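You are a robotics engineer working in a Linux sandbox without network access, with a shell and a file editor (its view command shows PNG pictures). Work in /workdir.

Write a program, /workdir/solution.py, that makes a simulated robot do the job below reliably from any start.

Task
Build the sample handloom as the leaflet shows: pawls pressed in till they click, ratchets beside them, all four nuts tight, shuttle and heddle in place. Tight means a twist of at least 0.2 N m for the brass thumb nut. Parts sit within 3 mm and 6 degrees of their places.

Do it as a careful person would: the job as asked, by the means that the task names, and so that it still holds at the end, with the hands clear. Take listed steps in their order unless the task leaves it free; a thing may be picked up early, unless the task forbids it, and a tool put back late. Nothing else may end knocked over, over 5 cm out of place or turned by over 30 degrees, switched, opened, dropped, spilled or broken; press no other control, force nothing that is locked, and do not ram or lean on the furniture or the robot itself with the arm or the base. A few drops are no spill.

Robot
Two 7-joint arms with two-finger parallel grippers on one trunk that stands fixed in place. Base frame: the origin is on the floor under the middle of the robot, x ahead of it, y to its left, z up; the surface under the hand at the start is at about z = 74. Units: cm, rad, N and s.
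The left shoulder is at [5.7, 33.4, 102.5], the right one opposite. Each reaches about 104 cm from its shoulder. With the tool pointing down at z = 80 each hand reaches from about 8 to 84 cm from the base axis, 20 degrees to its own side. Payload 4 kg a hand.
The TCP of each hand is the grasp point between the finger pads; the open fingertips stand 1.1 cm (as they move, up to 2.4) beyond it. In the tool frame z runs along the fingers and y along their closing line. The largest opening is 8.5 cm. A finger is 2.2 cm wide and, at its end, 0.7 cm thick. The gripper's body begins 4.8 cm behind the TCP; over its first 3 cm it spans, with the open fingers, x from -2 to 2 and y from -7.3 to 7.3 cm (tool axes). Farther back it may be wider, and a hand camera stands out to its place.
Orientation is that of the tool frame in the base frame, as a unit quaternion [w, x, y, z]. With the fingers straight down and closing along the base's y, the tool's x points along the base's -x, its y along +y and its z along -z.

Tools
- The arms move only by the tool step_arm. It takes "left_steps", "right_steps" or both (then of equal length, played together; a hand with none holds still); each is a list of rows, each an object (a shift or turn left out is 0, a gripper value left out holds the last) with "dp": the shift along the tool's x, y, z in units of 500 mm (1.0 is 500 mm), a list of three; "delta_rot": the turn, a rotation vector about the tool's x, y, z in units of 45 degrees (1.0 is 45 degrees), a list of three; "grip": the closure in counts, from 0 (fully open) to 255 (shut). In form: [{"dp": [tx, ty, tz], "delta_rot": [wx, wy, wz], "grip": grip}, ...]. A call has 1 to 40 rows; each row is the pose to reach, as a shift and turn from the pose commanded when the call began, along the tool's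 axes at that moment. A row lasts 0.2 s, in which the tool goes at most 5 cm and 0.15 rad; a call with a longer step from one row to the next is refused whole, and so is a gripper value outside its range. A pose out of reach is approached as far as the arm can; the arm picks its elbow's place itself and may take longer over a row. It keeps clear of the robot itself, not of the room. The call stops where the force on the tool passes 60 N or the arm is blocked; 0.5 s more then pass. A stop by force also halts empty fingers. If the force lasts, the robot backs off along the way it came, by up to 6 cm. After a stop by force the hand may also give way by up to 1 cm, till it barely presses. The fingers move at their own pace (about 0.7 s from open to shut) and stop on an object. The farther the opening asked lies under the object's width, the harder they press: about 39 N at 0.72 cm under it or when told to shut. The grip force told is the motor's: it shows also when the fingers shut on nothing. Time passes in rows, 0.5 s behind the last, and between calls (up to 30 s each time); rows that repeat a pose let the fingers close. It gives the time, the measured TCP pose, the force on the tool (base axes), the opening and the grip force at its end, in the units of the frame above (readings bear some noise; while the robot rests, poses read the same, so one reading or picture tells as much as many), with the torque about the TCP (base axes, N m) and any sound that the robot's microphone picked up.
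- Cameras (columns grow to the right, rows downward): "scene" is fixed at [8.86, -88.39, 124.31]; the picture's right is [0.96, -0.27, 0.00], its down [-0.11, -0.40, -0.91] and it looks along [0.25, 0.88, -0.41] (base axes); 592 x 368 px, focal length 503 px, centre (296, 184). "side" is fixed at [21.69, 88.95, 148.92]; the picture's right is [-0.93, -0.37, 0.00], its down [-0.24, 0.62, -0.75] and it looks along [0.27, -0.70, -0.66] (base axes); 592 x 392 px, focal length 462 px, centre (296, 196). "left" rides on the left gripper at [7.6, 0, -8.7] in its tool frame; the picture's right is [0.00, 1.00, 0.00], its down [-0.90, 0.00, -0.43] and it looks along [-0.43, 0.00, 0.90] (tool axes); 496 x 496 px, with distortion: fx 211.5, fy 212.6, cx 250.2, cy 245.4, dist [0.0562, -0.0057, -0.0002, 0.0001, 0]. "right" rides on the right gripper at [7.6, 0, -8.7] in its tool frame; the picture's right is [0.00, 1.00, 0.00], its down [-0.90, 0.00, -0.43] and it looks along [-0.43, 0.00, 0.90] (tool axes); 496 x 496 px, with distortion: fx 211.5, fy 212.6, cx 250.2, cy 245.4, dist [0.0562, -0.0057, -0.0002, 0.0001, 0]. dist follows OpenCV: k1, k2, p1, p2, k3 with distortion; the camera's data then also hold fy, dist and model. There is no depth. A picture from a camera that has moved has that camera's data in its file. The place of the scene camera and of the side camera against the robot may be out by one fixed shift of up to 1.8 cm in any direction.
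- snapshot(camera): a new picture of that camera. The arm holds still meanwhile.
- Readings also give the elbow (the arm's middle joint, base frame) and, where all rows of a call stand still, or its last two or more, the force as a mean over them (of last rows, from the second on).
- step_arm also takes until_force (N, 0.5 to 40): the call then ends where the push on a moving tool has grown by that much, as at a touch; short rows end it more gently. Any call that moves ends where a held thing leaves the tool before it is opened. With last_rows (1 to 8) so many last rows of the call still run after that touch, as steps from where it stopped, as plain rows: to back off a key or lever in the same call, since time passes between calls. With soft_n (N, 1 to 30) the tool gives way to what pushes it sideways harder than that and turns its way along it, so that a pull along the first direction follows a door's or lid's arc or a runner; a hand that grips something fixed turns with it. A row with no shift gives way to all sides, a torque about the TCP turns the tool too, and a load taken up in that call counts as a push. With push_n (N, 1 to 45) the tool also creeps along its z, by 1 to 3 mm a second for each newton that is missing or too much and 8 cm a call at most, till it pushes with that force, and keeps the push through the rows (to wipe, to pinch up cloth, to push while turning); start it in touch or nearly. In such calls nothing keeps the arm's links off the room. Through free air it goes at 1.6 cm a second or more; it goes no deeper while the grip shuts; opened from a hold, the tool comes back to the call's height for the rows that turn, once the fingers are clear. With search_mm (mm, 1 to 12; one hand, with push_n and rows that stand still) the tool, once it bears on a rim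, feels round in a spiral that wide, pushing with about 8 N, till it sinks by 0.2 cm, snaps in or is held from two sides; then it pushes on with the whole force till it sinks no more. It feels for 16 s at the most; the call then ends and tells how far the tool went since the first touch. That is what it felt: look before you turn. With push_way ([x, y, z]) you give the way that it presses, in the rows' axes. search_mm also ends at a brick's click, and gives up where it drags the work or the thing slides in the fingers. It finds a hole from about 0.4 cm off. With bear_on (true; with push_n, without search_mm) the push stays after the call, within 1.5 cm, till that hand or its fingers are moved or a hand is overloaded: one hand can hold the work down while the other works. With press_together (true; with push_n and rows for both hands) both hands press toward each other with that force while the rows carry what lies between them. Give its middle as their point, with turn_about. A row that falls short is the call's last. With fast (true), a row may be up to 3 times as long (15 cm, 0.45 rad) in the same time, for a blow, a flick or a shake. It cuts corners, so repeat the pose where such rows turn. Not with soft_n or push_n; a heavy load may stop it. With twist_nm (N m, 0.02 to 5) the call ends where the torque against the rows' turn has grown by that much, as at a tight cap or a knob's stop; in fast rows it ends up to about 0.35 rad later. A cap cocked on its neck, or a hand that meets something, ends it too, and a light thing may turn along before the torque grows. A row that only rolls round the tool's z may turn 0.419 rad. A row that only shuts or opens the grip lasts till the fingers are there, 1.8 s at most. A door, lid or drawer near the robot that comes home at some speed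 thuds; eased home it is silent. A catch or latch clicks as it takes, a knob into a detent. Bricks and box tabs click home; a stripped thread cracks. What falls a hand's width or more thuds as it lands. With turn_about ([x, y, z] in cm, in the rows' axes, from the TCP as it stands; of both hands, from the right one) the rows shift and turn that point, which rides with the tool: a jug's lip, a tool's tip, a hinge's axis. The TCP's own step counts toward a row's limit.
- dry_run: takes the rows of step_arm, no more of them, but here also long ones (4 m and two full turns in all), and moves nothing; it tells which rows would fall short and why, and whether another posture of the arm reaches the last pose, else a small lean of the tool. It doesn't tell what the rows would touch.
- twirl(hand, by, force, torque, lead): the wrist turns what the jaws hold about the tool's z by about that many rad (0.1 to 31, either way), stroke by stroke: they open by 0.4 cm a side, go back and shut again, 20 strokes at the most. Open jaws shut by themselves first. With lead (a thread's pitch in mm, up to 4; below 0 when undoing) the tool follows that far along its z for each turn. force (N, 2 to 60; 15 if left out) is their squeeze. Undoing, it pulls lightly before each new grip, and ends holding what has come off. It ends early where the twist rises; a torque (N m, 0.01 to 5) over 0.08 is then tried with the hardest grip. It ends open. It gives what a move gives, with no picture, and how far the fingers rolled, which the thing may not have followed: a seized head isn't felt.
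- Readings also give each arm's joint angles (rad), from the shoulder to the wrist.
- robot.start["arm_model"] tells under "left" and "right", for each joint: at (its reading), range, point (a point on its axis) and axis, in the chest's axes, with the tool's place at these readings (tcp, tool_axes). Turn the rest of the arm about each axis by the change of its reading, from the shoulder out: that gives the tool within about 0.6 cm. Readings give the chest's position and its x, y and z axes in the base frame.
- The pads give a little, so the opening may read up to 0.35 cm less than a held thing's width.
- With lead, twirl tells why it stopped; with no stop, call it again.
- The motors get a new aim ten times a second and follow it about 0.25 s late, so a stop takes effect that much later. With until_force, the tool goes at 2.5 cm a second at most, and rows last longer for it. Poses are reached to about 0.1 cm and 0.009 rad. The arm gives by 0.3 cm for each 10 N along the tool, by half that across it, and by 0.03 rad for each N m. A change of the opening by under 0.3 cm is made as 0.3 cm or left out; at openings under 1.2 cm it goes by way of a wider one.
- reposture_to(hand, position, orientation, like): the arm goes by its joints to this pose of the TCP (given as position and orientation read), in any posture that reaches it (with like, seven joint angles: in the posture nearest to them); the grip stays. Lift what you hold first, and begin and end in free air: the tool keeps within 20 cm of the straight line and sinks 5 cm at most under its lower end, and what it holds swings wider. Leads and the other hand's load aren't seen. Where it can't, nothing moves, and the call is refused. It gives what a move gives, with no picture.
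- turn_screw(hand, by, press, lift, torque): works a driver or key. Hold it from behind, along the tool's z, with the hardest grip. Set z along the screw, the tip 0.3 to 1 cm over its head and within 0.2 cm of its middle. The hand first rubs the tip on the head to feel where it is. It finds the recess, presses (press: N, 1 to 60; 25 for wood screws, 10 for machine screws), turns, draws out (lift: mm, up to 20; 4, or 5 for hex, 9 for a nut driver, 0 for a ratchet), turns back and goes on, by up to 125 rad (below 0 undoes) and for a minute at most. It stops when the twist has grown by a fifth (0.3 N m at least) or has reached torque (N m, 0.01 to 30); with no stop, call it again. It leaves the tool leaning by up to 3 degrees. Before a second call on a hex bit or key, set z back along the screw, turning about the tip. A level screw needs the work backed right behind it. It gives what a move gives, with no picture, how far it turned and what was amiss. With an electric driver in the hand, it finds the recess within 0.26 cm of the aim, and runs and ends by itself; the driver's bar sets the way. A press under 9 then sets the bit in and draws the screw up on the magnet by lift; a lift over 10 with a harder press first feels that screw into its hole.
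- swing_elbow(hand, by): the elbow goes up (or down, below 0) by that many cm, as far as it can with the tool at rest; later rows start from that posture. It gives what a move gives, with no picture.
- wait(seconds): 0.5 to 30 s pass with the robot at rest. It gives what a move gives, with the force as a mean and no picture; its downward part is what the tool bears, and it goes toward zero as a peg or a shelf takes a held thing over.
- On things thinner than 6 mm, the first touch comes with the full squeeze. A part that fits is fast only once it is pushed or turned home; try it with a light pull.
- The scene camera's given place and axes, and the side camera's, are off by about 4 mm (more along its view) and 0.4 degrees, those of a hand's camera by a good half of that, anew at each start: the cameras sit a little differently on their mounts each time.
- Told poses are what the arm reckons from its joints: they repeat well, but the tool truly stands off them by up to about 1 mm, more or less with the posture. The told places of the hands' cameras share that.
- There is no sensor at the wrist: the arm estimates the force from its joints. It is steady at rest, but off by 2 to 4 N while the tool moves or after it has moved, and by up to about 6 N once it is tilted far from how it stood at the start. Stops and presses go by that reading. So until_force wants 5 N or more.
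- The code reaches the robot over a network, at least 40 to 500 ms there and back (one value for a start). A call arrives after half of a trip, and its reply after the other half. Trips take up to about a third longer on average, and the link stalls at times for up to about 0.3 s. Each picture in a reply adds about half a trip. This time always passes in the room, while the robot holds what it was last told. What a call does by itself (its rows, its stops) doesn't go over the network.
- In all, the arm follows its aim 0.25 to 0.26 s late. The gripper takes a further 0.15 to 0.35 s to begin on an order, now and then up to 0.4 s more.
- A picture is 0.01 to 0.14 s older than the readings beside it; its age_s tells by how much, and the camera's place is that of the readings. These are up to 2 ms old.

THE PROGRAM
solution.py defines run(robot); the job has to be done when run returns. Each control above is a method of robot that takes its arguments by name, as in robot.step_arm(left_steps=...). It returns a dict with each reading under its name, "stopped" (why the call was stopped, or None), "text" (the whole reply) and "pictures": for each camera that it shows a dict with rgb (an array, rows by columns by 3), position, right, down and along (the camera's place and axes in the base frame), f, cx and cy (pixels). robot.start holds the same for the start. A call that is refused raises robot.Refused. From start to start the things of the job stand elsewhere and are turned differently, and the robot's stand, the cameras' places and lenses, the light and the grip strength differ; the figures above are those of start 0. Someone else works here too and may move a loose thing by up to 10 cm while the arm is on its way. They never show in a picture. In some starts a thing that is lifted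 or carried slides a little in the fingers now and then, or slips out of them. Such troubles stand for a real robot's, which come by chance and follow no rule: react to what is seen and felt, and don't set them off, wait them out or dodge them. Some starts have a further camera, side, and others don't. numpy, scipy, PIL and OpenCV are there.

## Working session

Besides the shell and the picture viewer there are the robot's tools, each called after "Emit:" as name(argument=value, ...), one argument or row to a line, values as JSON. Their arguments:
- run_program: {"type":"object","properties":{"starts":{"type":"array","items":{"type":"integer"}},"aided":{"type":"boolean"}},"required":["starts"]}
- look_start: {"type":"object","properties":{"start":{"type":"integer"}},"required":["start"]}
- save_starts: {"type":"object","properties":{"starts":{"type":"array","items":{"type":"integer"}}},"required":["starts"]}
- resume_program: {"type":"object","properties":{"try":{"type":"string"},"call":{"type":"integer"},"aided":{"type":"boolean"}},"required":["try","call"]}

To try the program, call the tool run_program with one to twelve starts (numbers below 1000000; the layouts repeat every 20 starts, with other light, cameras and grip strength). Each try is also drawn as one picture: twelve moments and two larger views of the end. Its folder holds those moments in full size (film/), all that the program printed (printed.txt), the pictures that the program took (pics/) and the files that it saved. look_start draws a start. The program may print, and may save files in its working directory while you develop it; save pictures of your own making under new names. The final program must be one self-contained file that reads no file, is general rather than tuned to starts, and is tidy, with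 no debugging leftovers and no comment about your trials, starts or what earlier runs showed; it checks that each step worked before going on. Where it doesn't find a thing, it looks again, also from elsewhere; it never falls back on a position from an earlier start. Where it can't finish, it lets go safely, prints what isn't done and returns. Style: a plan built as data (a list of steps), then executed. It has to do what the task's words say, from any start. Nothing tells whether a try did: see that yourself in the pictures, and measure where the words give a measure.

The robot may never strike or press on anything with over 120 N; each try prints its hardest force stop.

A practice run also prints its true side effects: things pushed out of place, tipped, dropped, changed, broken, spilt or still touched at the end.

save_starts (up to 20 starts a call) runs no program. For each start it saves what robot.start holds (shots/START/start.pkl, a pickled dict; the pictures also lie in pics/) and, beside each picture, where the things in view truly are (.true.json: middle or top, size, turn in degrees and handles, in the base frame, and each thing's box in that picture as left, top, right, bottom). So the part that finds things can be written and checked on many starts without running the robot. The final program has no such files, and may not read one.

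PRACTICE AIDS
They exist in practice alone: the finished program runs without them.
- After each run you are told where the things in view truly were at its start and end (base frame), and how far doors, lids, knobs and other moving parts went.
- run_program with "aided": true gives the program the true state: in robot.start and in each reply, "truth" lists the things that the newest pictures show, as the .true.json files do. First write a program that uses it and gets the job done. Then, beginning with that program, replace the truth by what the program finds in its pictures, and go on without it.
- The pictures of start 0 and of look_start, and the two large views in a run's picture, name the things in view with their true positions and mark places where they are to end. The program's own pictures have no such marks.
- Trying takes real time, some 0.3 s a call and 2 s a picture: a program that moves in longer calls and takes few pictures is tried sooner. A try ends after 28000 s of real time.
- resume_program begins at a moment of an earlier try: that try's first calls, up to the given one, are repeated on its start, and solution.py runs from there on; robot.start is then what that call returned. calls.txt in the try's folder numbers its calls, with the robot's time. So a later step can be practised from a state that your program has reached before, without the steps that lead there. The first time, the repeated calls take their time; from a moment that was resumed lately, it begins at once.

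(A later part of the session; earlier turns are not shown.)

```bash
cd /workdir && cat src/c_vision.py src/f_find.py
```

```text
# ---------------------------------------------------------------- pictures and edge fitting

class View:
    """One picture with its camera. The mount is the camera's measured error on its bracket."""

    def __init__(self, picture, mount=None, blockers=Solids()):
        self.rgb = picture["rgb"]
        self.smooth = cv2.GaussianBlur(self.rgb.astype(np.float32), (0, 0), 0.7)
        self.told = frame(picture["position"], picture["down"], picture["along"])
        self.mount = np.eye(4) if mount is None else mount
        self.blockers, self.likelihoods = blockers, None
        self.focal = np.array([picture["f"], picture.get("fy", picture["f"])])
        self.centre = np.array([picture["cx"], picture["cy"]]) - 0.5
        self.k1, self.k2 = picture.get("dist", (0, 0))[:2]

    @property
    def pose(self):
        return self.told @ self.mount

    @property
    def eye(self):
        return self.pose[:3, 3]

    def moved(self, T):
        view = copy.copy(self)
        view.told, view.blockers = T @ self.told, self.blockers.moved(T)
        return view

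    def project(self, points):
        T = self.pose
        c = (points - T[:3, 3]) @ T[:3, :3]
        xy = c[..., :2] / np.maximum(c[..., 2:], 0.1)
        r2 = np.minimum((xy ** 2).sum(-1, keepdims=True), 4)
        return xy * (1 + self.k1 * r2 + self.k2 * r2 ** 2) * self.focal + self.centre

    def rays(self, pixels):
        xy = seen = (np.asarray(pixels, float) - self.centre) / self.focal
        for _ in range(6):
            r2 = (xy ** 2).sum(-1, keepdims=True)
            xy = seen / (1 + self.k1 * r2 + self.k2 * r2 ** 2)
        return unit(np.concatenate([xy, np.ones_like(r2)], -1) @ self.pose[:3, :3].T)

    def on_plane(self, pixels, z):
        rays = self.rays(pixels)
        return self.eye + rays * (z - self.eye[2]) / np.minimum(rays[..., 2:], -1e-3)

    def shows(self, points, others=Solids()):
        """Which points lie in the picture with nothing in front of them."""
        pixels = self.project(points)
        ok = ((pixels > 10) & (pixels < np.array(self.rgb.shape[1::-1]) - 11)).all(-1)
        ok[ok] = ~self.blockers.hides(points[ok], self.eye, -0.15)
        ok[ok] = ~others.hides(points[ok], self.eye, 0.06)
        return ok

    def sample(self, pixels, image=None):
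        image = self.smooth if image is None else image
        flat = np.float32(pixels).reshape(-1, 2)
        padded = np.concatenate([flat, np.zeros((-len(flat) % 256 + 256, 2), np.float32)]).reshape(-1, 256, 2)
        values = cv2.remap(image, padded, None, cv2.INTER_LINEAR, borderMode=cv2.BORDER_CONSTANT)
        return values.reshape(-1, *image.shape[2:])[:len(flat)].reshape(pixels.shape[:-1] + image.shape[2:])


@dataclass
class Edges:
    """A shape's edge points in one picture, and the nearest edge of the picture across each."""
    points: np.ndarray
    tangents: np.ndarray
    pixels: np.ndarray
    slopes: np.ndarray
    misses: np.ndarray
    strengths: np.ndarray


def match_edges(view, shape, T, others, reach):
    points, tangents = shape.outline(apply(inv(T), view.eye))
    points, tangents = apply(T, points), tangents @ T[:3, :3].T
    keep = norm(np.cross(tangents, unit(points - view.eye)), axis=1) > 0.25
    keep[keep] = view.shows(points[keep], others)
    points, tangents = points[keep], tangents[keep]
    pixels = view.project(points)
    along = unit(view.project(points + 0.01 * tangents) - pixels)
    across = along[:, ::-1] * (1, -1)
    slopes = np.stack([((view.project(points + 0.01 * axis) - pixels) * across).sum(1) for axis in (X, Y, Z)], 1) * 100
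    offsets = np.arange(-reach - 1.5, reach + 1.6, 0.5)
    line = pixels[:, None] + offsets[:, None] * across[:, None]
    profile = sum(view.sample(line + side * along[:, None]) for side in (-1.2, 0, 1.2)) / 3
    change = norm(profile[:, 2:] - profile[:, :-2], axis=2)
    contrast = change / (20 + profile[:, 1:-1].mean(2))
    peak = (change[:, 1:-1] >= change[:, :-2]) & (change[:, 1:-1] > change[:, 2:])
    merit = peak * np.sqrt(np.minimum(contrast[:, 1:-1], 0.3)) * np.exp(-0.5 * (offsets[2:-2] / reach * 1.3) ** 2)
    rows, best = np.arange(len(points)), merit.argmax(1) + 1
    a, b, c = (change[rows, best + k] for k in (-1, 0, 1))
    fine = np.clip(0.25 * (a - c) / np.minimum(a - 2 * b + c, -1e-6), -0.25, 0.25)
    strengths = np.clip((contrast[rows, best] - 0.025) / 0.06, 0, 1) * (merit.max(1) > 0)
    return Edges(points, tangents, pixels, slopes, offsets[best + 1] + fine, strengths)


def traced(view, shape, T, others):
    """Those edges of a shape that show clearly in one picture, each set exactly onto the picture's edge."""
    edges, trace = match_edges(view, shape, T, others, 3), copy.copy(shape)
    points = edges.points + edges.slopes * (edges.misses / (edges.slopes ** 2).sum(1))[:, None]
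    clear = edges.strengths > 0.6
    trace.points, trace.tangents = apply(inv(T), points[clear]), edges.tangents[clear] @ T[:3, :3]
    trace.solids, trace.long_axis = Solids(), np.zeros(3)
    return trace


def trust(edges, reach):
    return edges.strengths / (1 + (edges.misses / (0.1 * reach ** 2 + 0.3)) ** 2) ** 2


def leeway(turn_deg, shift_cm, T=np.eye(4)):
    """The weight that holds a fit near its first guess, from spreads about and along T's axes."""
    weights = np.zeros((6, 6))
    for at, spread in ((0, np.radians(turn_deg)), (3, shift_cm)):
        weights[at:at + 3, at:at + 3] = T[:3, :3] @ np.diag(np.ones(3) / np.square(spread)) @ T[:3, :3].T
    return weights


FREE = leeway(30, 2)
ON_BASE_LEVEL = leeway((0.002, 0.002, 5), (1, 1, 0.002))
EDGE_NOISE = 1.0


@dataclass
class Fit:
    pose: np.ndarray
    support: float
    count: int
    merit: float = 0.0


def best_of(fits):
    return max(fits, key=lambda fit: fit.support)


def twist_between(A, B):
    return np.r_[A[:3, :3] @ rotvec_between(A, B), B[:3, 3] - A[:3, 3]]


def fit_pose(views, shape, guess, others=Solids(), hold=FREE, reaches=(6, 4, 3, 2, 2), start=None):
    """Moves the shape from the guess till its edges lie on those of the pictures."""
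    T = guess if start is None else start
    for reach in reaches:
        normal, pull = hold.copy(), -hold @ twist_between(guess, T)
        for view in views:
            edges = match_edges(view, shape, T, others, reach)
            rows = np.c_[np.cross(edges.points - T[:3, 3], edges.slopes), edges.slopes]
            weighted = rows.T * trust(edges, reach) / EDGE_NOISE ** 2
            normal += weighted @ rows
            pull += weighted @ edges.misses
        T = nudged(T, np.linalg.solve(normal, pull))
    return rate_pose(views, shape, T, others)


def rate_pose(views, shape, T, others=Solids()):
    """The share of the shape's edge points that lie on edges of the pictures.

    Of a long shape, the few edges that fix it lengthwise count as much as all the others.
    """
    found = [match_edges(view, shape, T, others, 2) for view in views]
    hits = np.concatenate([edges.strengths * np.exp(-0.5 * (edges.misses / 0.8) ** 2) for edges in found])
    support = hits.sum() / (len(hits) + 3)
    if shape.long_axis.any():
        across = (unit(np.concatenate([edges.slopes for edges in found])) @ T[:3, :3] @ shape.long_axis) ** 2
        support = (support + hits @ across / (across.sum() + 2)) / 2
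    return Fit(T, support, len(hits))


def fit_mount(views, shape, T, others, height_spread):
    """Finds a hand camera's error on its bracket from pictures of one level thing. Returns its pose."""
    first, hold = T, np.zeros((12, 12))
    hold[:6, :6], hold[6:, 6:] = leeway((0.03, 0.03, 20), (3, 3, height_spread)), leeway(0.15, 0.1)
    mount = views[0].mount
    for reach in (8, 8, 6, 5, 4, 3, 2, 2, 2, 2):
        normal, pull = hold.copy(), -hold @ np.r_[twist_between(first, T), twist_between(np.eye(4), mount)]
        for view in views:
            edges = match_edges(view, shape, T, others, reach)
            axes = view.told[:3, :3]
            rows = np.c_[np.cross(edges.points - T[:3, 3], edges.slopes), edges.slopes,
                         -np.cross(edges.points - view.eye, edges.slopes) @ axes, -edges.slopes @ axes]
            weighted = rows.T * trust(edges, reach) / EDGE_NOISE ** 2
            normal += weighted @ rows
            pull += weighted @ edges.misses
        step = np.linalg.solve(normal, pull)
        T = nudged(T, step[:6])
        mount[:] = nudged(mount, step[6:])
    return T


# ---------------------------------------------------------------- finding things

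SURE = 0.55

# Each material against the tray's felt: mean and spread of log green, log red/green and log blue/green.
MATERIALS = {
    "felt": [((0, 0, 0), (0.3, 0.07, 0.05)), ((-0.7, -0.08, -0.03), (0.3, 0.1, 0.07))],
    "pale wood": [((1.1, -0.27, -0.46), (0.25, 0.05, 0.06)), ((0.6, -0.2, -0.52), (0.35, 0.06, 0.09))],
    "dark wood": [((0.35, -0.22, -0.27), (0.3, 0.09, 0.08)), ((-0.25, -0.12, -0.38), (0.4, 0.1, 0.11))],
    "red wood": [((0.5, 0.1, -0.7), (0.3, 0.08, 0.16)), ((-0.25, 0.12, -0.72), (0.35, 0.1, 0.17))],
    "brass": [((0.6, -0.22, -0.88), (0.45, 0.1, 0.14)), ((1.5, -0.45, -0.6), (0.25, 0.1, 0.2))],
    "cream": [((1.2, -0.39, -0.26), (0.25, 0.04, 0.04))],
    "green": [((0.7, -1.1, -0.25), (0.35, 0.12, 0.06))],
    "orange": [((0.25, 0.42, -0.9), (0.25, 0.1, 0.16))],
    "red": [((-0.3, 0.7, -0.38), (0.35, 0.16, 0.12))],
    "grey": [((-0.3, -0.45, -0.1), (0.6, 0.1, 0.08)), ((1.3, -0.48, -0.12), (0.4, 0.07, 0.07))],
}


def material_map(view, materials):
    """How likely each pixel is to show one of the materials, which come with weights."""
    r, g, b = np.moveaxis(view.smooth, 2, 0)
    if view.likelihoods is None:
        felt = view.smooth[(b > 0.85 * g) & (r > 1.5 * g) & (r < 2.6 * g) & (g > 20)]
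        felt = np.median(np.r_[felt, np.tile((90, 48, 51), (200, 1))], axis=0)
        red, green, blue = np.moveaxis(np.log((view.smooth + 8) / np.float32(felt + 8)), 2, 0)
        odds = {}
        for name, modes in MATERIALS.items():
            odds[name] = 0
            for mean, spread in modes:
                off = [(tone - m) / s for tone, m, s in zip((green, red - green, blue - green), mean, spread)]
                off[1] = np.where(r > 246, np.maximum(off[1], 0), off[1])
                odds[name] += (1 + sum(o * o for o in off) / 5) ** -4 / float(np.prod(spread) * len(modes))
        total = sum(odds.values())
        view.likelihoods = {name: np.float16(odd / total) for name, odd in odds.items()}
    return sum(weight * np.float32(view.likelihoods[name]) for name, weight in materials.items())


def placed(poses, points):
    return points @ poses[:, :3, :3].transpose(0, 2, 1) + poses[:, None, :3, 3]


class Hull:
    """The places in a region that have a kind's colours in all pictures that show them."""

    def __init__(self, kind, views, region, solids):
        self.step = 0.4 if kind.small else 0.55
        self.low, high = np.array(region, float)
        axes = [np.arange(a, b, self.step, dtype=np.float32) for a, b in zip(self.low, high)]
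        self.filled = np.zeros([len(axis) + 2 for axis in axes], np.float32)
        points = np.stack(np.meshgrid(*axes, indexing="ij"), -1).reshape(-1, 3)
        maps = [material_map(view, kind.materials) for view in views]
        votes = [np.float32((image > 0.3) - 1.5 * (view.likelihoods["felt"] > 0.9)) for view, image in zip(views, maps)]
        kept, values = [], []
        for batch in np.array_split(points, len(points) // 20000 + 1):
            batch = batch[sum(view.sample(view.project(batch), vote) for view, vote in zip(views, votes)) > 1.2]
            total, seen = np.zeros((2, len(batch)))
            for view, image in zip(views, maps):
                shows = view.shows(batch, solids)
                total += shows * np.log(0.12 + view.sample(view.project(batch), image))
                seen += shows
            value = np.clip(np.exp(total / np.maximum(seen, 1)) - 0.12, 0, 1) * seen ** 2 / (seen ** 2 + 1)
            kept.append(batch[value > 0.08])
            values.append(value[value > 0.08])
        self.points = np.concatenate(kept)
        self.filled.flat[self.cells(self.points)] = np.concatenate(values)

    def cells(self, points):
        index = ((points - self.low) / self.step + 1.5).astype(int)
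        return np.ravel_multi_index(np.moveaxis(index, -1, 0), self.filled.shape, mode="clip")

    def at(self, points):
        return self.filled.ravel()[self.cells(points)]

    def score(self, kind, poses):
        """How well the kind fills the hull in each pose, lying low, and leaves none of it at its sides."""
        inside = placed(poses, kind.inside)
        beside = np.abs(poses[:, 2, :3] @ kind.outward.T) < 0.7
        left_over = (self.at(placed(poses, kind.around)) * beside).sum(1) / beside.sum(1)
        raised = np.clip(inside[..., 2].min(1) - TABLE_Z - BOARD_THICK - 0.3, 0, 1.5)
        return self.at(inside).mean(1) - 0.8 * left_over - 0.1 * kind.small * raised

    def best_pose(self, kind, rest, chance, near=None):
        """The best score and level pose, from random tries that are improved round by round."""
        weights = np.float64(self.at(self.points)) ** 3
        if near is not None:
            weights *= np.exp(-(norm(self.points - near, axis=1) / 2) ** 2)
        count, size = 1000 if near is not None else 3000, kind.shape.size
        poses = np.tile(rest, (count, 1, 1))
        poses[:, :3, :3] = Rotation.from_euler("z", chance.uniform(0, 7, (count, 1))).as_matrix() @ rest[:3, :3]
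        poses[:, :3, 3] = (chance.choice(self.points, count, p=weights / weights.sum())
                           - np.einsum("nij,nj->ni", poses[:, :3, :3], chance.choice(kind.inside, count)))
        for keep, spread in zip((50, 30, 20, 10, 6, 3, 2), np.geomspace(0.3 * size + 0.3, 0.2, 7)):
            scores = self.score(kind, poses).reshape(count, -1)
            best = np.argsort(-scores.max(1))[:keep]
            poses = np.repeat(poses.reshape(count, -1, 4, 4)[best, scores.argmax(1)[best]], 400 // keep, axis=0)
            steps = chance.normal(0, spread, (len(poses), 4)) * chance.random((len(poses), 4)) ** 2
            steps[::400 // keep], count = 0, keep
            poses[:, :3, :3] = Rotation.from_euler("z", 1.5 * steps[:, 3:] / size).as_matrix() @ poses[:, :3, :3]
            poses[:, :3, 3] += steps[:, :3]
        scores = self.score(kind, poses)
        return scores.max(), poses[scores.argmax()]

    def erase(self, kind, pose):
        """Empties the hull round a part and for a little way over it."""
        solids = kind.shape.solids.moved(pose)
        inside = np.min([solids.distance(self.points - lift * Z) for lift in (0, 1, 2)], axis=0) < 0.6
        self.filled.flat[self.cells(self.points[inside])] = 0
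        self.points = self.points[~inside]


def clearest(views, shape, T, solids, count=5):
    """The pictures that show most of a shape."""
    skin = apply(T, shape.skin[::len(shape.skin) // 40 + 1])
    merits = np.array([view.shows(skin, solids).mean() / norm(view.eye - T[:3, 3]) for view in views])
    return [views[i] for i in np.argsort(-merits)[:count] if merits[i] >= 0.4 * merits.max()]


def levelled(kind, T):
    """The nearest pose in which the kind lies as it would on a level top, and how far off that is."""
    up = T[:3, :3] @ kind.ups[np.argmax(kind.ups @ T[2, :3])]
    return nudged(T, np.r_[unit(np.cross(up, Z)) * np.radians(tilt_of(up)), 0, 0, 0]), tilt_of(up)


def settle(kind, views, guesses, solids, hull=None):
    """The best fit from several guesses, their look-alike turns, and jolts of the best so far while it is poor."""
    fits, floors = [], solids.floors()

    def attempt(guess, hold=leeway(10 if kind.small else 0.5, 1), reaches=(6, 4, 3, 2)):
        fit = fit_pose(views, kind.shape, guess, solids, hold, reaches)
        sunk = max(0, -0.3 - floors.distance(apply(fit.pose, kind.shape.skin[::7])).min())
        filling = hull.score(kind, fit.pose[None])[0] if hull else 0
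        fit.merit = fit.support + 0.4 * filling + 0.02 * (tilt_of(fit.pose[:3, 2]) < 30) - 0.5 * sunk
        fits.append(fit)
        return fit

    def best():
        return max(fits, key=lambda fit: fit.merit)

    for guess in guesses:
        attempt(guess, leeway((2, 2, 15), 1))
    jolts = [shift(0.7 * s * axis) for axis in (X, Y, Z) for s in SIDES]
    jolts += [turn(axis, 28 * s) for axis in (X, Y, Z) for s in SIDES if kind.small]
    for _ in range(5):
        before = best()
        for change in kind.flips + kind.shape.slides():
            attempt(before.pose @ change)
        if best().merit > before.merit + 0.04:
            continue
        if best().support > 0.68:
            break
        middle = best().pose
        for jolt in jolts:
            attempt(middle @ jolt)
        if best().merit < before.merit + 0.025:
            break
    level, off = levelled(kind, best().pose)
    if off < (18 if kind is NUTS else 12):
        fit = attempt(level, leeway((0.1, 0.1, 15), 1), (4, 3, 2, 2))
        nothing_to_lean_on = solids.room(apply(fit.pose, kind.shape.skin) + 0.5 * Z) > 0.3
        fit.merit += 0.2 if kind is NUTS and nothing_to_lean_on else 0.03
    return best()


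def believable(kind, fit, solids):
    """Whether a fit is good enough for a part, which also neither floats nor sticks in something else."""
    lodged = not len(solids) or abs(solids.room(apply(fit.pose, kind.shape.skin))) < 1
    return lodged and fit.support > (0.42 if kind.small else SURE)


def identify(kinds, hull, pose, views, solids, chance):
    """Which of some small kinds lies at a place of the hull, and how: on one of its faces, or else leaning."""
    options = []

    def attempt(kind, rests):
        rated = [hull.best_pose(kind, rest, chance, pose[:3, 3]) for rest in rests]
        guesses = [T for value, T in rated if value > max(value for value, _ in rated) - 0.3]
        guesses += [shift(0, 0, TABLE_Z + 0.5 - apply(T, kind.shape.skin)[:, 2].min()) @ T for T in guesses]
        options.append((kind, settle(kind, views, guesses, solids, hull)))
        if DEBUG: fit = options[-1][1]; print('    ', kind.name, ypr(pose), '->', ypr(fit.pose), '%.2f %.2f' % (fit.merit, fit.support), fit.count)  #dbg
        return options[-1][1].support > 0.63

    if not any(attempt(kind, kind.rests) for kind in kinds):
        any(attempt(kind, [lean]) for lean in LEANS for kind in kinds if kind is not NUTS)
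    return max(options, key=lambda option: option[1].merit)


def hunt(wanted, views, region, solids):
    """Finds parts of one colour in a region, given as its lowest and highest corner. Wanted lists their kinds."""
    hull, chance = Hull(wanted[0], views, region, solids), np.random.default_rng(len(views))
    wanted, found = list(wanted), []
    for _ in range(len(wanted) + 4):
        if not wanted or len(hull.points) < 20:
            break
        rated = sorted(((*hull.best_pose(kind, kind.rests[0], chance), kind) for kind in dict.fromkeys(wanted)),
                       key=lambda option: -option[0])
        score, pose, kind = rated[0]
        if score < 0.03:
            break
        near = solids.near(pose[:3, 3], 30)
        clear = clearest(views, kind.shape, pose, near)
        if kind.small:
            other, fit = identify([option[2] for option in rated], hull, pose, clear, near, chance)
        else:
            lying = shift(0, 0, TABLE_Z + 0.5 - apply(pose, kind.shape.skin)[:, 2].min()) @ pose
            other, fit = kind, settle(kind, clear, [pose, lying], near, hull)
        if fit.merit > fit.support + 0.04 and believable(other, fit, near):
            kind, pose = other, fit.pose
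            wanted.remove(kind)
            found.append((kind, fit))
            solids = solids + kind.shape.solids.moved(pose)
        hull.erase(kind, pose)
    return found
DEBUG=False  #dbg
```

```bash
cd /workdir && cat src/g_bench.py src/i_look.py
```

```text
# ---------------------------------------------------------------- the bench and moving over it

OVER_LOOSE_PARTS = TABLE_Z + 13


@dataclass(eq=False)
class Part:
    kind: Kind
    pose: np.ndarray
    handled: bool = False
    troubles: int = 0

    def solids(self):
        return self.kind.shape.solids.moved(self.pose)


@dataclass(eq=False)
class Held(Part):
    """A part in the fingers: its pose in the tool's frame, the pose it was taken from and the edges it showed there."""
    width: float = 0.0
    origin: np.ndarray = None
    trace: Shape = None


class Bench:
    """What is known to stand on the table, and the two hands that work over it, one at a time."""

    def __init__(self, robot):
        self.hands = [Hand(robot, "left"), Hand(robot, "right")]
        self.tray = self.base = self.held = None
        self.loose, self.built = [], []
        self.working = list(self.hands)
        self.trying, self.failed = None, []

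    @property
    def hand(self):
        return self.working[0]

    def nearest_hand(self, point):
        """The hand to send to a point: the one that holds something, or else the nearer."""
        return self.hand if self.held else min(self.hands, key=lambda hand: norm(hand.arm.shoulder - point))

    def fixtures(self):
        if self.tray is None:
            return box((15, 150), 120, (TABLE_Z - 10, TABLE_Z + 12))
        return (TABLE + BOARD + HOLDERS + LEAFLET + RAGS).moved(self.tray)

    def loom(self):
        """The base with all that is built on it, as one shape."""
        return Shape.joined([(BASE, np.eye(4))] + [(part.kind.shape, part.pose) for part in self.built])

    def solids(self, *left_out, with_loom=True):
        out = self.fixtures() + union(part.solids() for part in self.loose if part not in left_out)
        if with_loom and self.base is not None:
            out += (BASE.solids + union(part.solids() for part in self.built if part not in left_out)).moved(self.base)
        return out

    def load(self):
        """The solids of what the working hand holds."""
        return self.held.solids().moved(self.hand.pose) if self.held else Solids()

    def skin(self, opening):
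        """Points on a hand and what it holds, and the extra room that each wants."""
        points, extra = hand_skin(round(min(opening, WIDE), 1))
        load = apply(self.held.pose, self.held.kind.shape.skin) if self.held else np.zeros((0, 3))
        return np.r_[points, load], np.r_[extra, np.zeros(len(load))]

    def still_held(self):
        if self.held and self.hand.opening < self.held.width - 0.5:
            raise Slipped(f"a {self.held.kind.name} slipped out of the {self.hand.name} hand")

    def failures_at(self, hand, T):
        """How often this hand has had trouble in about this pose."""
        return sum(who is hand and gap(T, before)[0] < 2 and gap(T, before)[1] < 20 for who, before in self.failed)

    def call_on(self, hand):
        """Sends the other hand to its resting place."""
        for other in self.hands:
            if other is not hand and other in self.working:
                self.rest(other)
        self.working = [hand]

    def rest(self, hand):
        self.travel(hand, shift(14, 69 * hand.side, 103) @ turn(Z, 90 * hand.side) @ DOWN)

    def route(self, hand, goal, opening):
        """The lowest clear way to the goal that the joints can follow, in three legs: up, across and down."""
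        joints = hand.arm.posture(goal, 0.05)
        if joints is None:
            raise Trouble(f"the {hand.name} hand cannot reach that far")
        solids, (points, extra) = self.solids(), self.skin(max(opening, hand.opening))
        lowest = min(goal[2, 3], hand.pose[2, 3])
        if not self.held and norm((goal - hand.pose)[:2, 3]) > 6:
            lowest = max(lowest, OVER_LOOSE_PARTS)

        def room(T):
            return solids.room(apply(T, points), extra)

        for wanted, draw_in in itertools.product((1.5, 0.5), (0, 4, 9)):
            tries = 0
            for z in np.arange(lowest, 114, 2.0):
                start, end = (self.over(hand, T, z, draw_in) for T in (hand.pose, goal))
                across = hand.crossing(start, end, joints)
                if any(room(T) < wanted for T in across[::-1] + [start]):
                    continue
                legs = between(hand.pose, start, 2), across, between(end, goal, 2.5)
                path = sum(legs, [])
                if draw_in and any(room(T) < max(0, min(wanted, room(goal), room(hand.pose)) - 0.1) for T in path):
                    continue
                if hand.arm.track(path, hand.joints)[1] > min(0.03, hand.arm.margin(hand.joints) - 0.01):
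                    return legs, joints
                tries += 1
                if tries == 3:
                    break
        return None, joints

    @staticmethod
    def over(hand, T, z, draw_in):
        """A pose raised to at least z, and drawn in towards the middle of the arm's reach."""
        out = apply(T, WRIST_POINT)[:2] - hand.arm.shoulder[:2]
        return shift(*(unit(out) * draw_in * np.sign(45 - norm(out))), 0) @ at_height(T, max(z, T[2, 3]))

    def travel(self, hand, goal, opening=None):
        """Takes the tool to the goal, clear of all that is known."""
        for _ in range(3):
            legs, joints = self.route(hand, goal, opening or hand.opening)
            for leg in legs or ():
                if leg is not legs[1] and len(leg) == 1 and gap(hand.pose, leg[0])[0] < 0.15:
                    continue
                stopped = hand.play(leg, opening if leg is legs[1] else None)
                self.still_held()
                if "force" in (stopped or "") or norm(hand.force) > 20:
                    self.failed.append((hand, goal))
                    raise Trouble(f"the {hand.name} arm met something on its way")
                if stopped:
                    break
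            if legs and not stopped and gap(hand.pose, goal)[1] < 2:
                return
            self.unwind(hand, goal, joints)
        self.failed.append((hand, goal))
        raise Trouble(f"the {hand.name} arm finds no way")

    def unwind(self, hand, goal, joints):
        """Goes by the joints, high over the bench, where no straight way suits the wrist."""
        DBG('  unwind', hand.name, ypr(hand.pose), ypr(goal))  #dbg
        start, end = (self.over(hand, T, 102, 10) for T in (hand.pose, goal))
        hand.move(self.over(hand, hand.pose, 92, 1))
        hand.move(start)
        like = hand.arm.solve(end, joints)
        hand.reposture(end, like if hand.arm.margin(like) > 0.1 else joints)
        self.still_held()

    def lookout(self, hand, target, distance, apart_from=(), near=None, sight=None, slant=15, broadside=np.zeros(3)):
        """A tool pose whose camera has a clear sight of the target, from another side than the given views.

        Broadside is the line of a long thing, which is best seen from across it.
        """
        solids = self.solids()
        near = hand.pose if near is None else near
        now = hand.arm.posture(near, 0)
        points, extra = self.skin(hand.opening)
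        aim = CAMERA[:3, :3] @ unit(np.array([0, -0.12, 1]))
        options = []
        for yaw, pitch, roll, farther in itertools.product(range(0, 360, 30), (-35, -18, 0, 18), (-24, 0, 24), (0, 5, 11)):
            T = turn(Z, yaw) @ turn(Y, -pitch) @ turn(X, roll) @ DOWN
            ray = T[:3, :3] @ aim
            T[:3, 3] = target - (distance + farther) * ray - T[:3, :3] @ CAMERA[:3, 3]
            spread = min([np.degrees(norm(ray - unit(target - view.eye))) for view in apart_from] + [34])
            cost = gap(near, T)[1] / 60 + abs(tilt_of(-ray) - slant) / 15 + farther / 6 + (34 - spread) / 6
            options.append((cost + 4 * (abs(ray @ broadside) + abs(T[:3, 0] @ broadside)), T))
        best = None
        around = target + np.array([(1, 1, 0.7), (1, -1, 0.7), (-1, 1, 0.7), (-1, -1, 0.7)])
        for cost, T in sorted(options, key=lambda option: option[0]):
            if best is not None and cost > best[0]:
                break
            joints = hand.arm.posture(T, 0.05)
            if hand.arm.margin(joints) < 0.25 or solids.room(apply(T, points), extra) < 1.5:
                continue
            cost += 4 * (sight or solids).hides(around, apply(T, CAMERA[:3, 3])).mean()
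            cost += 3 * self.failures_at(hand, T) + (0 if now is None else abs(joints - now).max() / 3)
            if best is None or cost < best[0]:
                best = cost, T
        if best is None:
            raise Trouble(f"the {hand.name} hand cannot get a sight of that place")
        return best[1]

    def look_at(self, hand, target, distance, **options):
        self.call_on(hand)
        self.travel(hand, self.lookout(hand, np.asarray(target, float), distance, **options))
        view = hand.look()
        view.blockers += self.load()
        return view


# ---------------------------------------------------------------- keeping track of things

# Where to look for the base, as tool positions; then where each hand looks over the tray, and for what.
OVERVIEWS = (((42, -12), (58, -12), (54, 6), (42, 10)), ((34, -26), (50, -28), (62, -2), (34, 0)))
SWEEPS = {"right": ((-15, -12), (-10, -28), (-12, -43), (2, -43), (14, -43), (8, -26)),
          "left": ((-17, 19), (-17, 36), (-4, 42), (-3, 20), (12, 22), (16, 40), (4, 34))}
GROUPS = {"right": ([CLOTH_BEAMS], [WARP_BEAMS], [SHUTTLES], [PAWLS] * 2, [NUTS] * 4),
          "left": ([HEDDLES], [CHEEKS] * 2, [BEARINGS] * 4 + [POSTS] * 2)}


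class Finder(Bench):
    """Finds the base and the parts with the hands' cameras."""

    def find_base(self):
        hand, views = self.hands[1], []
        self.call_on(hand)
        for spots in OVERVIEWS:
            for x, y in spots:
                self.travel(hand, shift(x, y, 101) @ turn(Z, -20) @ DOWN, WIDE)
                views.append(hand.look())
            for _, fit in hunt([BASES], views, ((20, -45, TABLE_Z + BOARD_THICK), (90, 40, BASE_Z + 0.1)), Solids()):
                if fit.support > SURE:
                    self.base = at_height(levelled(BASES, fit.pose)[0], BASE_Z)
                    self.tray = self.base.copy()
                    return
        raise Trouble("the base is not to be seen")

    def calibrate(self, hand, first):
        """Measures the hand's camera against the base, and brings the hand's reckoning into line with it."""
        views, middle = [], self.base[:3, 3]
        for attempt in range(2):
            for yaw in (0, 60, 120, 170):
                near = at_height(shift(middle), 95) @ turn(Z, hand.side * (yaw + 30 * attempt)) @ DOWN
                views.append(self.look_at(hand, middle, 30, apart_from=views, near=near, slant=22))
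            seen = fit_mount(views, BASE, self.base, Solids(), 0.05)
            DBG('calibrated', hand.name, ypr(seen), ypr(hand.mount), rate_pose(views, BASE, seen).support)  #dbg
            if rate_pose(views, BASE, seen).support > SURE:
                if first:
                    self.base = at_height(levelled(BASES, seen)[0], BASE_Z)
                    self.tray = self.base.copy()
                hand.correct(self.base[:3, 3] - seen[:3, 3], views)
                return views
            views, hand.mount[:] = [], np.eye(4)
        raise Trouble(f"the {hand.name} camera does not show the base clearly")

    def region(self, kind, middle, half):
        """The lowest and highest corner of the space round a point in which a part may lie."""
        corners = apply(self.tray, [(x, y, 0) for x in (-23, 28) for y in (-58, 56)])
        low, high = np.maximum(corners.min(0), middle - half), np.minimum(corners.max(0), middle + half)
        on_loom = bool(self.built) and norm((middle - self.base[:3, 3])[:2]) < 25
        return (*low[:2], TABLE_Z), (*high[:2], TABLE_Z + (11.5 if on_loom or kind is HEDDLES else 8))

    def sweep(self, hand, slant, offset=0):
        spots = apply(self.tray, [(x + offset, y, -1) for x, y in SWEEPS[hand.name]])
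        return [self.look_at(hand, spot, 28, slant=slant) for spot in spots]

    def collect(self, wanted, views, middle, half, likely=None):
        """Adds the parts found to the loose ones, and strikes them off the wanted kinds.

        A likely pose of the first kind is tried before the space round the middle is searched.
        """
        kind, solids, found = wanted[0], self.solids(), []
        guesses = [] if likely is None else [likely]
        if kind is HEDDLES:
            guesses.append(self.tray @ HEDDLE_IN_RACK)
        for T in guesses:
            fit = settle(kind, clearest(views, kind.shape, T, solids), [T], solids.near(T[:3, 3], 30))
            if fit.support > SURE + 0.07 * kind.small and believable(kind, fit, solids):
                found = [(kind, fit)]
                break
        for kind, fit in found or hunt(wanted, views, self.region(kind, middle, half), solids):
            self.loose.append(Part(kind, kind.tidied(fit.pose)))
            wanted.remove(kind)
            DBG('found', kind.name, ypr(self.loose[-1].pose), fit.support)  #dbg

    def search_tray(self, groups):
        """Looks over the whole tray from new sides till the groups of parts are all found."""
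        for slant, offset in ((22, -3), (12, 4)):
            if any(groups):
                views = [view for hand in self.hands for view in self.sweep(hand, slant, offset)]
                views += [self.look_at(self.hand, apply(self.base, (x, 0, 0)), 28) for x in (-14, 2)]
                for wanted in filter(None, groups):
                    self.collect(wanted, views, self.tray[:3, 3], 60)

    def survey(self):
        self.find_base()
        groups = []
        for hand in self.hands[::-1]:
            views = self.calibrate(hand, first=not groups) + self.sweep(hand, 8)
            for wanted in map(list, GROUPS[hand.name]):
                self.collect(wanted, views, apply(self.tray, (0, 30 * hand.side, 0)), np.array((30, 28, 0)))
                groups.append(wanted)
        self.search_tray(groups)
        for kind in sum(groups, []):
            if not kind.small:
                raise Lost(f"the {kind.name} is not to be found")

    def survey_again(self):
        """Finds all loose parts afresh. One that does not show is still taken to be where it was."""
        known, kinds = self.loose, [part.kind for part in self.loose]
        views = [view for hand in self.hands for view in self.sweep(hand, 15, 2)]
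        self.loose = []
        for group in sum(GROUPS.values(), ()):
            wanted = [kind for kind in kinds if kind in group]
            if wanted:
                self.collect(wanted, views, self.tray[:3, 3], 60)
            for kind in wanted:
                found = [part.pose for part in self.loose if part.kind is kind]
                self.loose.append(max((part for part in known if part.kind is kind),
                                      key=lambda part: min((gap(part.pose, T)[0] for T in found), default=0)))

    def look_closely(self, hand, kind, T, views, slant, **options):
        """Adds a picture of a part from a new side."""
        views.append(self.look_at(hand, T[:3, 3], 20 if kind.small else 25, apart_from=views, slant=slant,
                                  broadside=T[:3, :3] @ kind.shape.long_axis, **options))

    def examine(self, hand, part, near):
        """Fits a loose part from close by. Returns the pictures, or None if it had to be sought elsewhere."""
        kind, middle, views = part.kind, part.pose[:3, 3].copy(), []
        others = self.solids(part)
        for slant in (25, 22, 30):
            self.look_closely(hand, kind, part.pose, views, slant, near=near, sight=others)
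            if len(views) > 1:
                fit = settle(kind, views, [part.pose], others.near(middle, 30))
                DBG('examined', kind.name, ypr(kind.tidied(fit.pose)), fit.support, len(views))  #dbg
                moved = gap(fit.pose, part.pose)[0]
                needed = SURE if len(views) > 2 and moved < 0.7 else 0.63
                if fit.support > needed and moved < 2.5 and believable(kind, fit, others):
                    part.pose = kind.tidied(fit.pose)
                    return views
        self.loose.remove(part)
        wanted = [kind]
        self.collect(wanted, views, middle, 6 + kind.shape.size)
        if not wanted and gap(self.loose[-1].pose, part.pose)[0] < 2.5:
            part.pose, self.loose[-1] = self.loose[-1].pose, part
            return views
        print(f"A {kind.name} is no longer where it was.")
        self.seek(wanted, hand, middle)
        return None

    def seek(self, wanted, hand, middle, likely=None):
        """Looks for a missing part round where it was, and then all over the tray."""
        if wanted:
            spots = [middle * (1, 1, 0) + Z * BASE_Z + 7 * T[:3, 0] for T in turns(Z, 90)]
            views = [self.look_at(hand, spot, 29, slant=12) for spot in spots]
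            self.collect(wanted, views, middle, 14 + wanted[0].shape.size, likely)
        self.search_tray([wanted])
        if wanted:
            raise Lost(f"a {wanted[0].name} is not to be found")

    def follow_loom(self, views, in_front=Solids()):
        """Follows the loom, which slides easily on the felt. Returns whether it is still near where it was."""
        loom, others = self.loom(), self.solids(with_loom=False) + in_front
        jolts = [shift(0.8 * T[:3, 0]) for T in turns(Z, 60)] + [turn(Z, 3 * s) for s in SIDES]
        best = Fit(self.base, 0, 0)
        for jolt in SAME + jolts:
            fit = fit_pose(views, loom, self.base @ jolt, others, ON_BASE_LEVEL, (8, 5, 4, 3, 2, 2))
            best = best_of((best, fit))
            if best.support > 0.6:
                break
        DBG('  base', ypr(best.pose)[:4], 'by', ypr(inv(self.base) @ best.pose)[[0, 1, 3]], best.support, best.count)  #dbg
        if best.support > 0.45:
            self.base = at_height(levelled(BASES, best.pose)[0], BASE_Z)
        return best.support > 0.45

    def find_loom(self):
        """Fits the loom afresh from farther off."""
        hand, views = self.nearest_hand(self.base[:3, 3]), []
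        for count in (3, 6):
            while len(views) < count:
                views.append(self.look_at(hand, self.base[:3, 3], 31, apart_from=views[-2:]))
            if self.follow_loom(views):
                return
            whole = replace(BASES, shape=self.loom(), materials={name: 1 for name in MATERIALS if name != "felt"})
            low, high = self.region(BASES, self.base[:3, 3], 28)
            for _, fit in hunt([whole], views, (low, (*high[:2], BASE_Z + 0.1)), self.solids(with_loom=False)):
                self.base = at_height(levelled(BASES, fit.pose)[0], BASE_Z)
            if self.follow_loom(views):
                return
        raise Trouble("the loom is not to be found")

    def lies_in(self, part, seat, play):
        """Whether a part lies in a seat of the loom, by pictures from several sides that are each tied to the loom."""
        hand, kind, views, tied = self.hand, part.kind, [self.hand.look()], []
        for slant in (38, 30, 42, None):
            if self.follow_loom(views[-1:]):
                tied.append(views[-1].moved(inv(self.base)))
            if len(tied) > 1:
                others = self.solids(part).moved(inv(self.base))
                fit = best_of(fit_pose(tied, kind.shape, seat @ slide, others, leeway(3, 0.2), (5, 4, 3, 2, 2))
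                              for slide in SAME + kind.shape.slides())
                if part in self.loose:
                    part.pose = kind.tidied(self.base @ fit.pose)
                distance, angle = gap(seat, fit.pose)
                DBG('  confirm', ypr(fit.pose @ inv(seat))[3:], fit.pose[:3, 3] - seat[:3, 3], fit.support, fit.count)  #dbg
                if fit.support > 0.47 and distance < play and angle < {NUTS: 180, SHUTTLES: 8}.get(kind, 3.7):
                    return True
            if slant:
                self.look_closely(hand, kind, self.base @ seat, views, slant, sight=self.solids(part))
        return False
```

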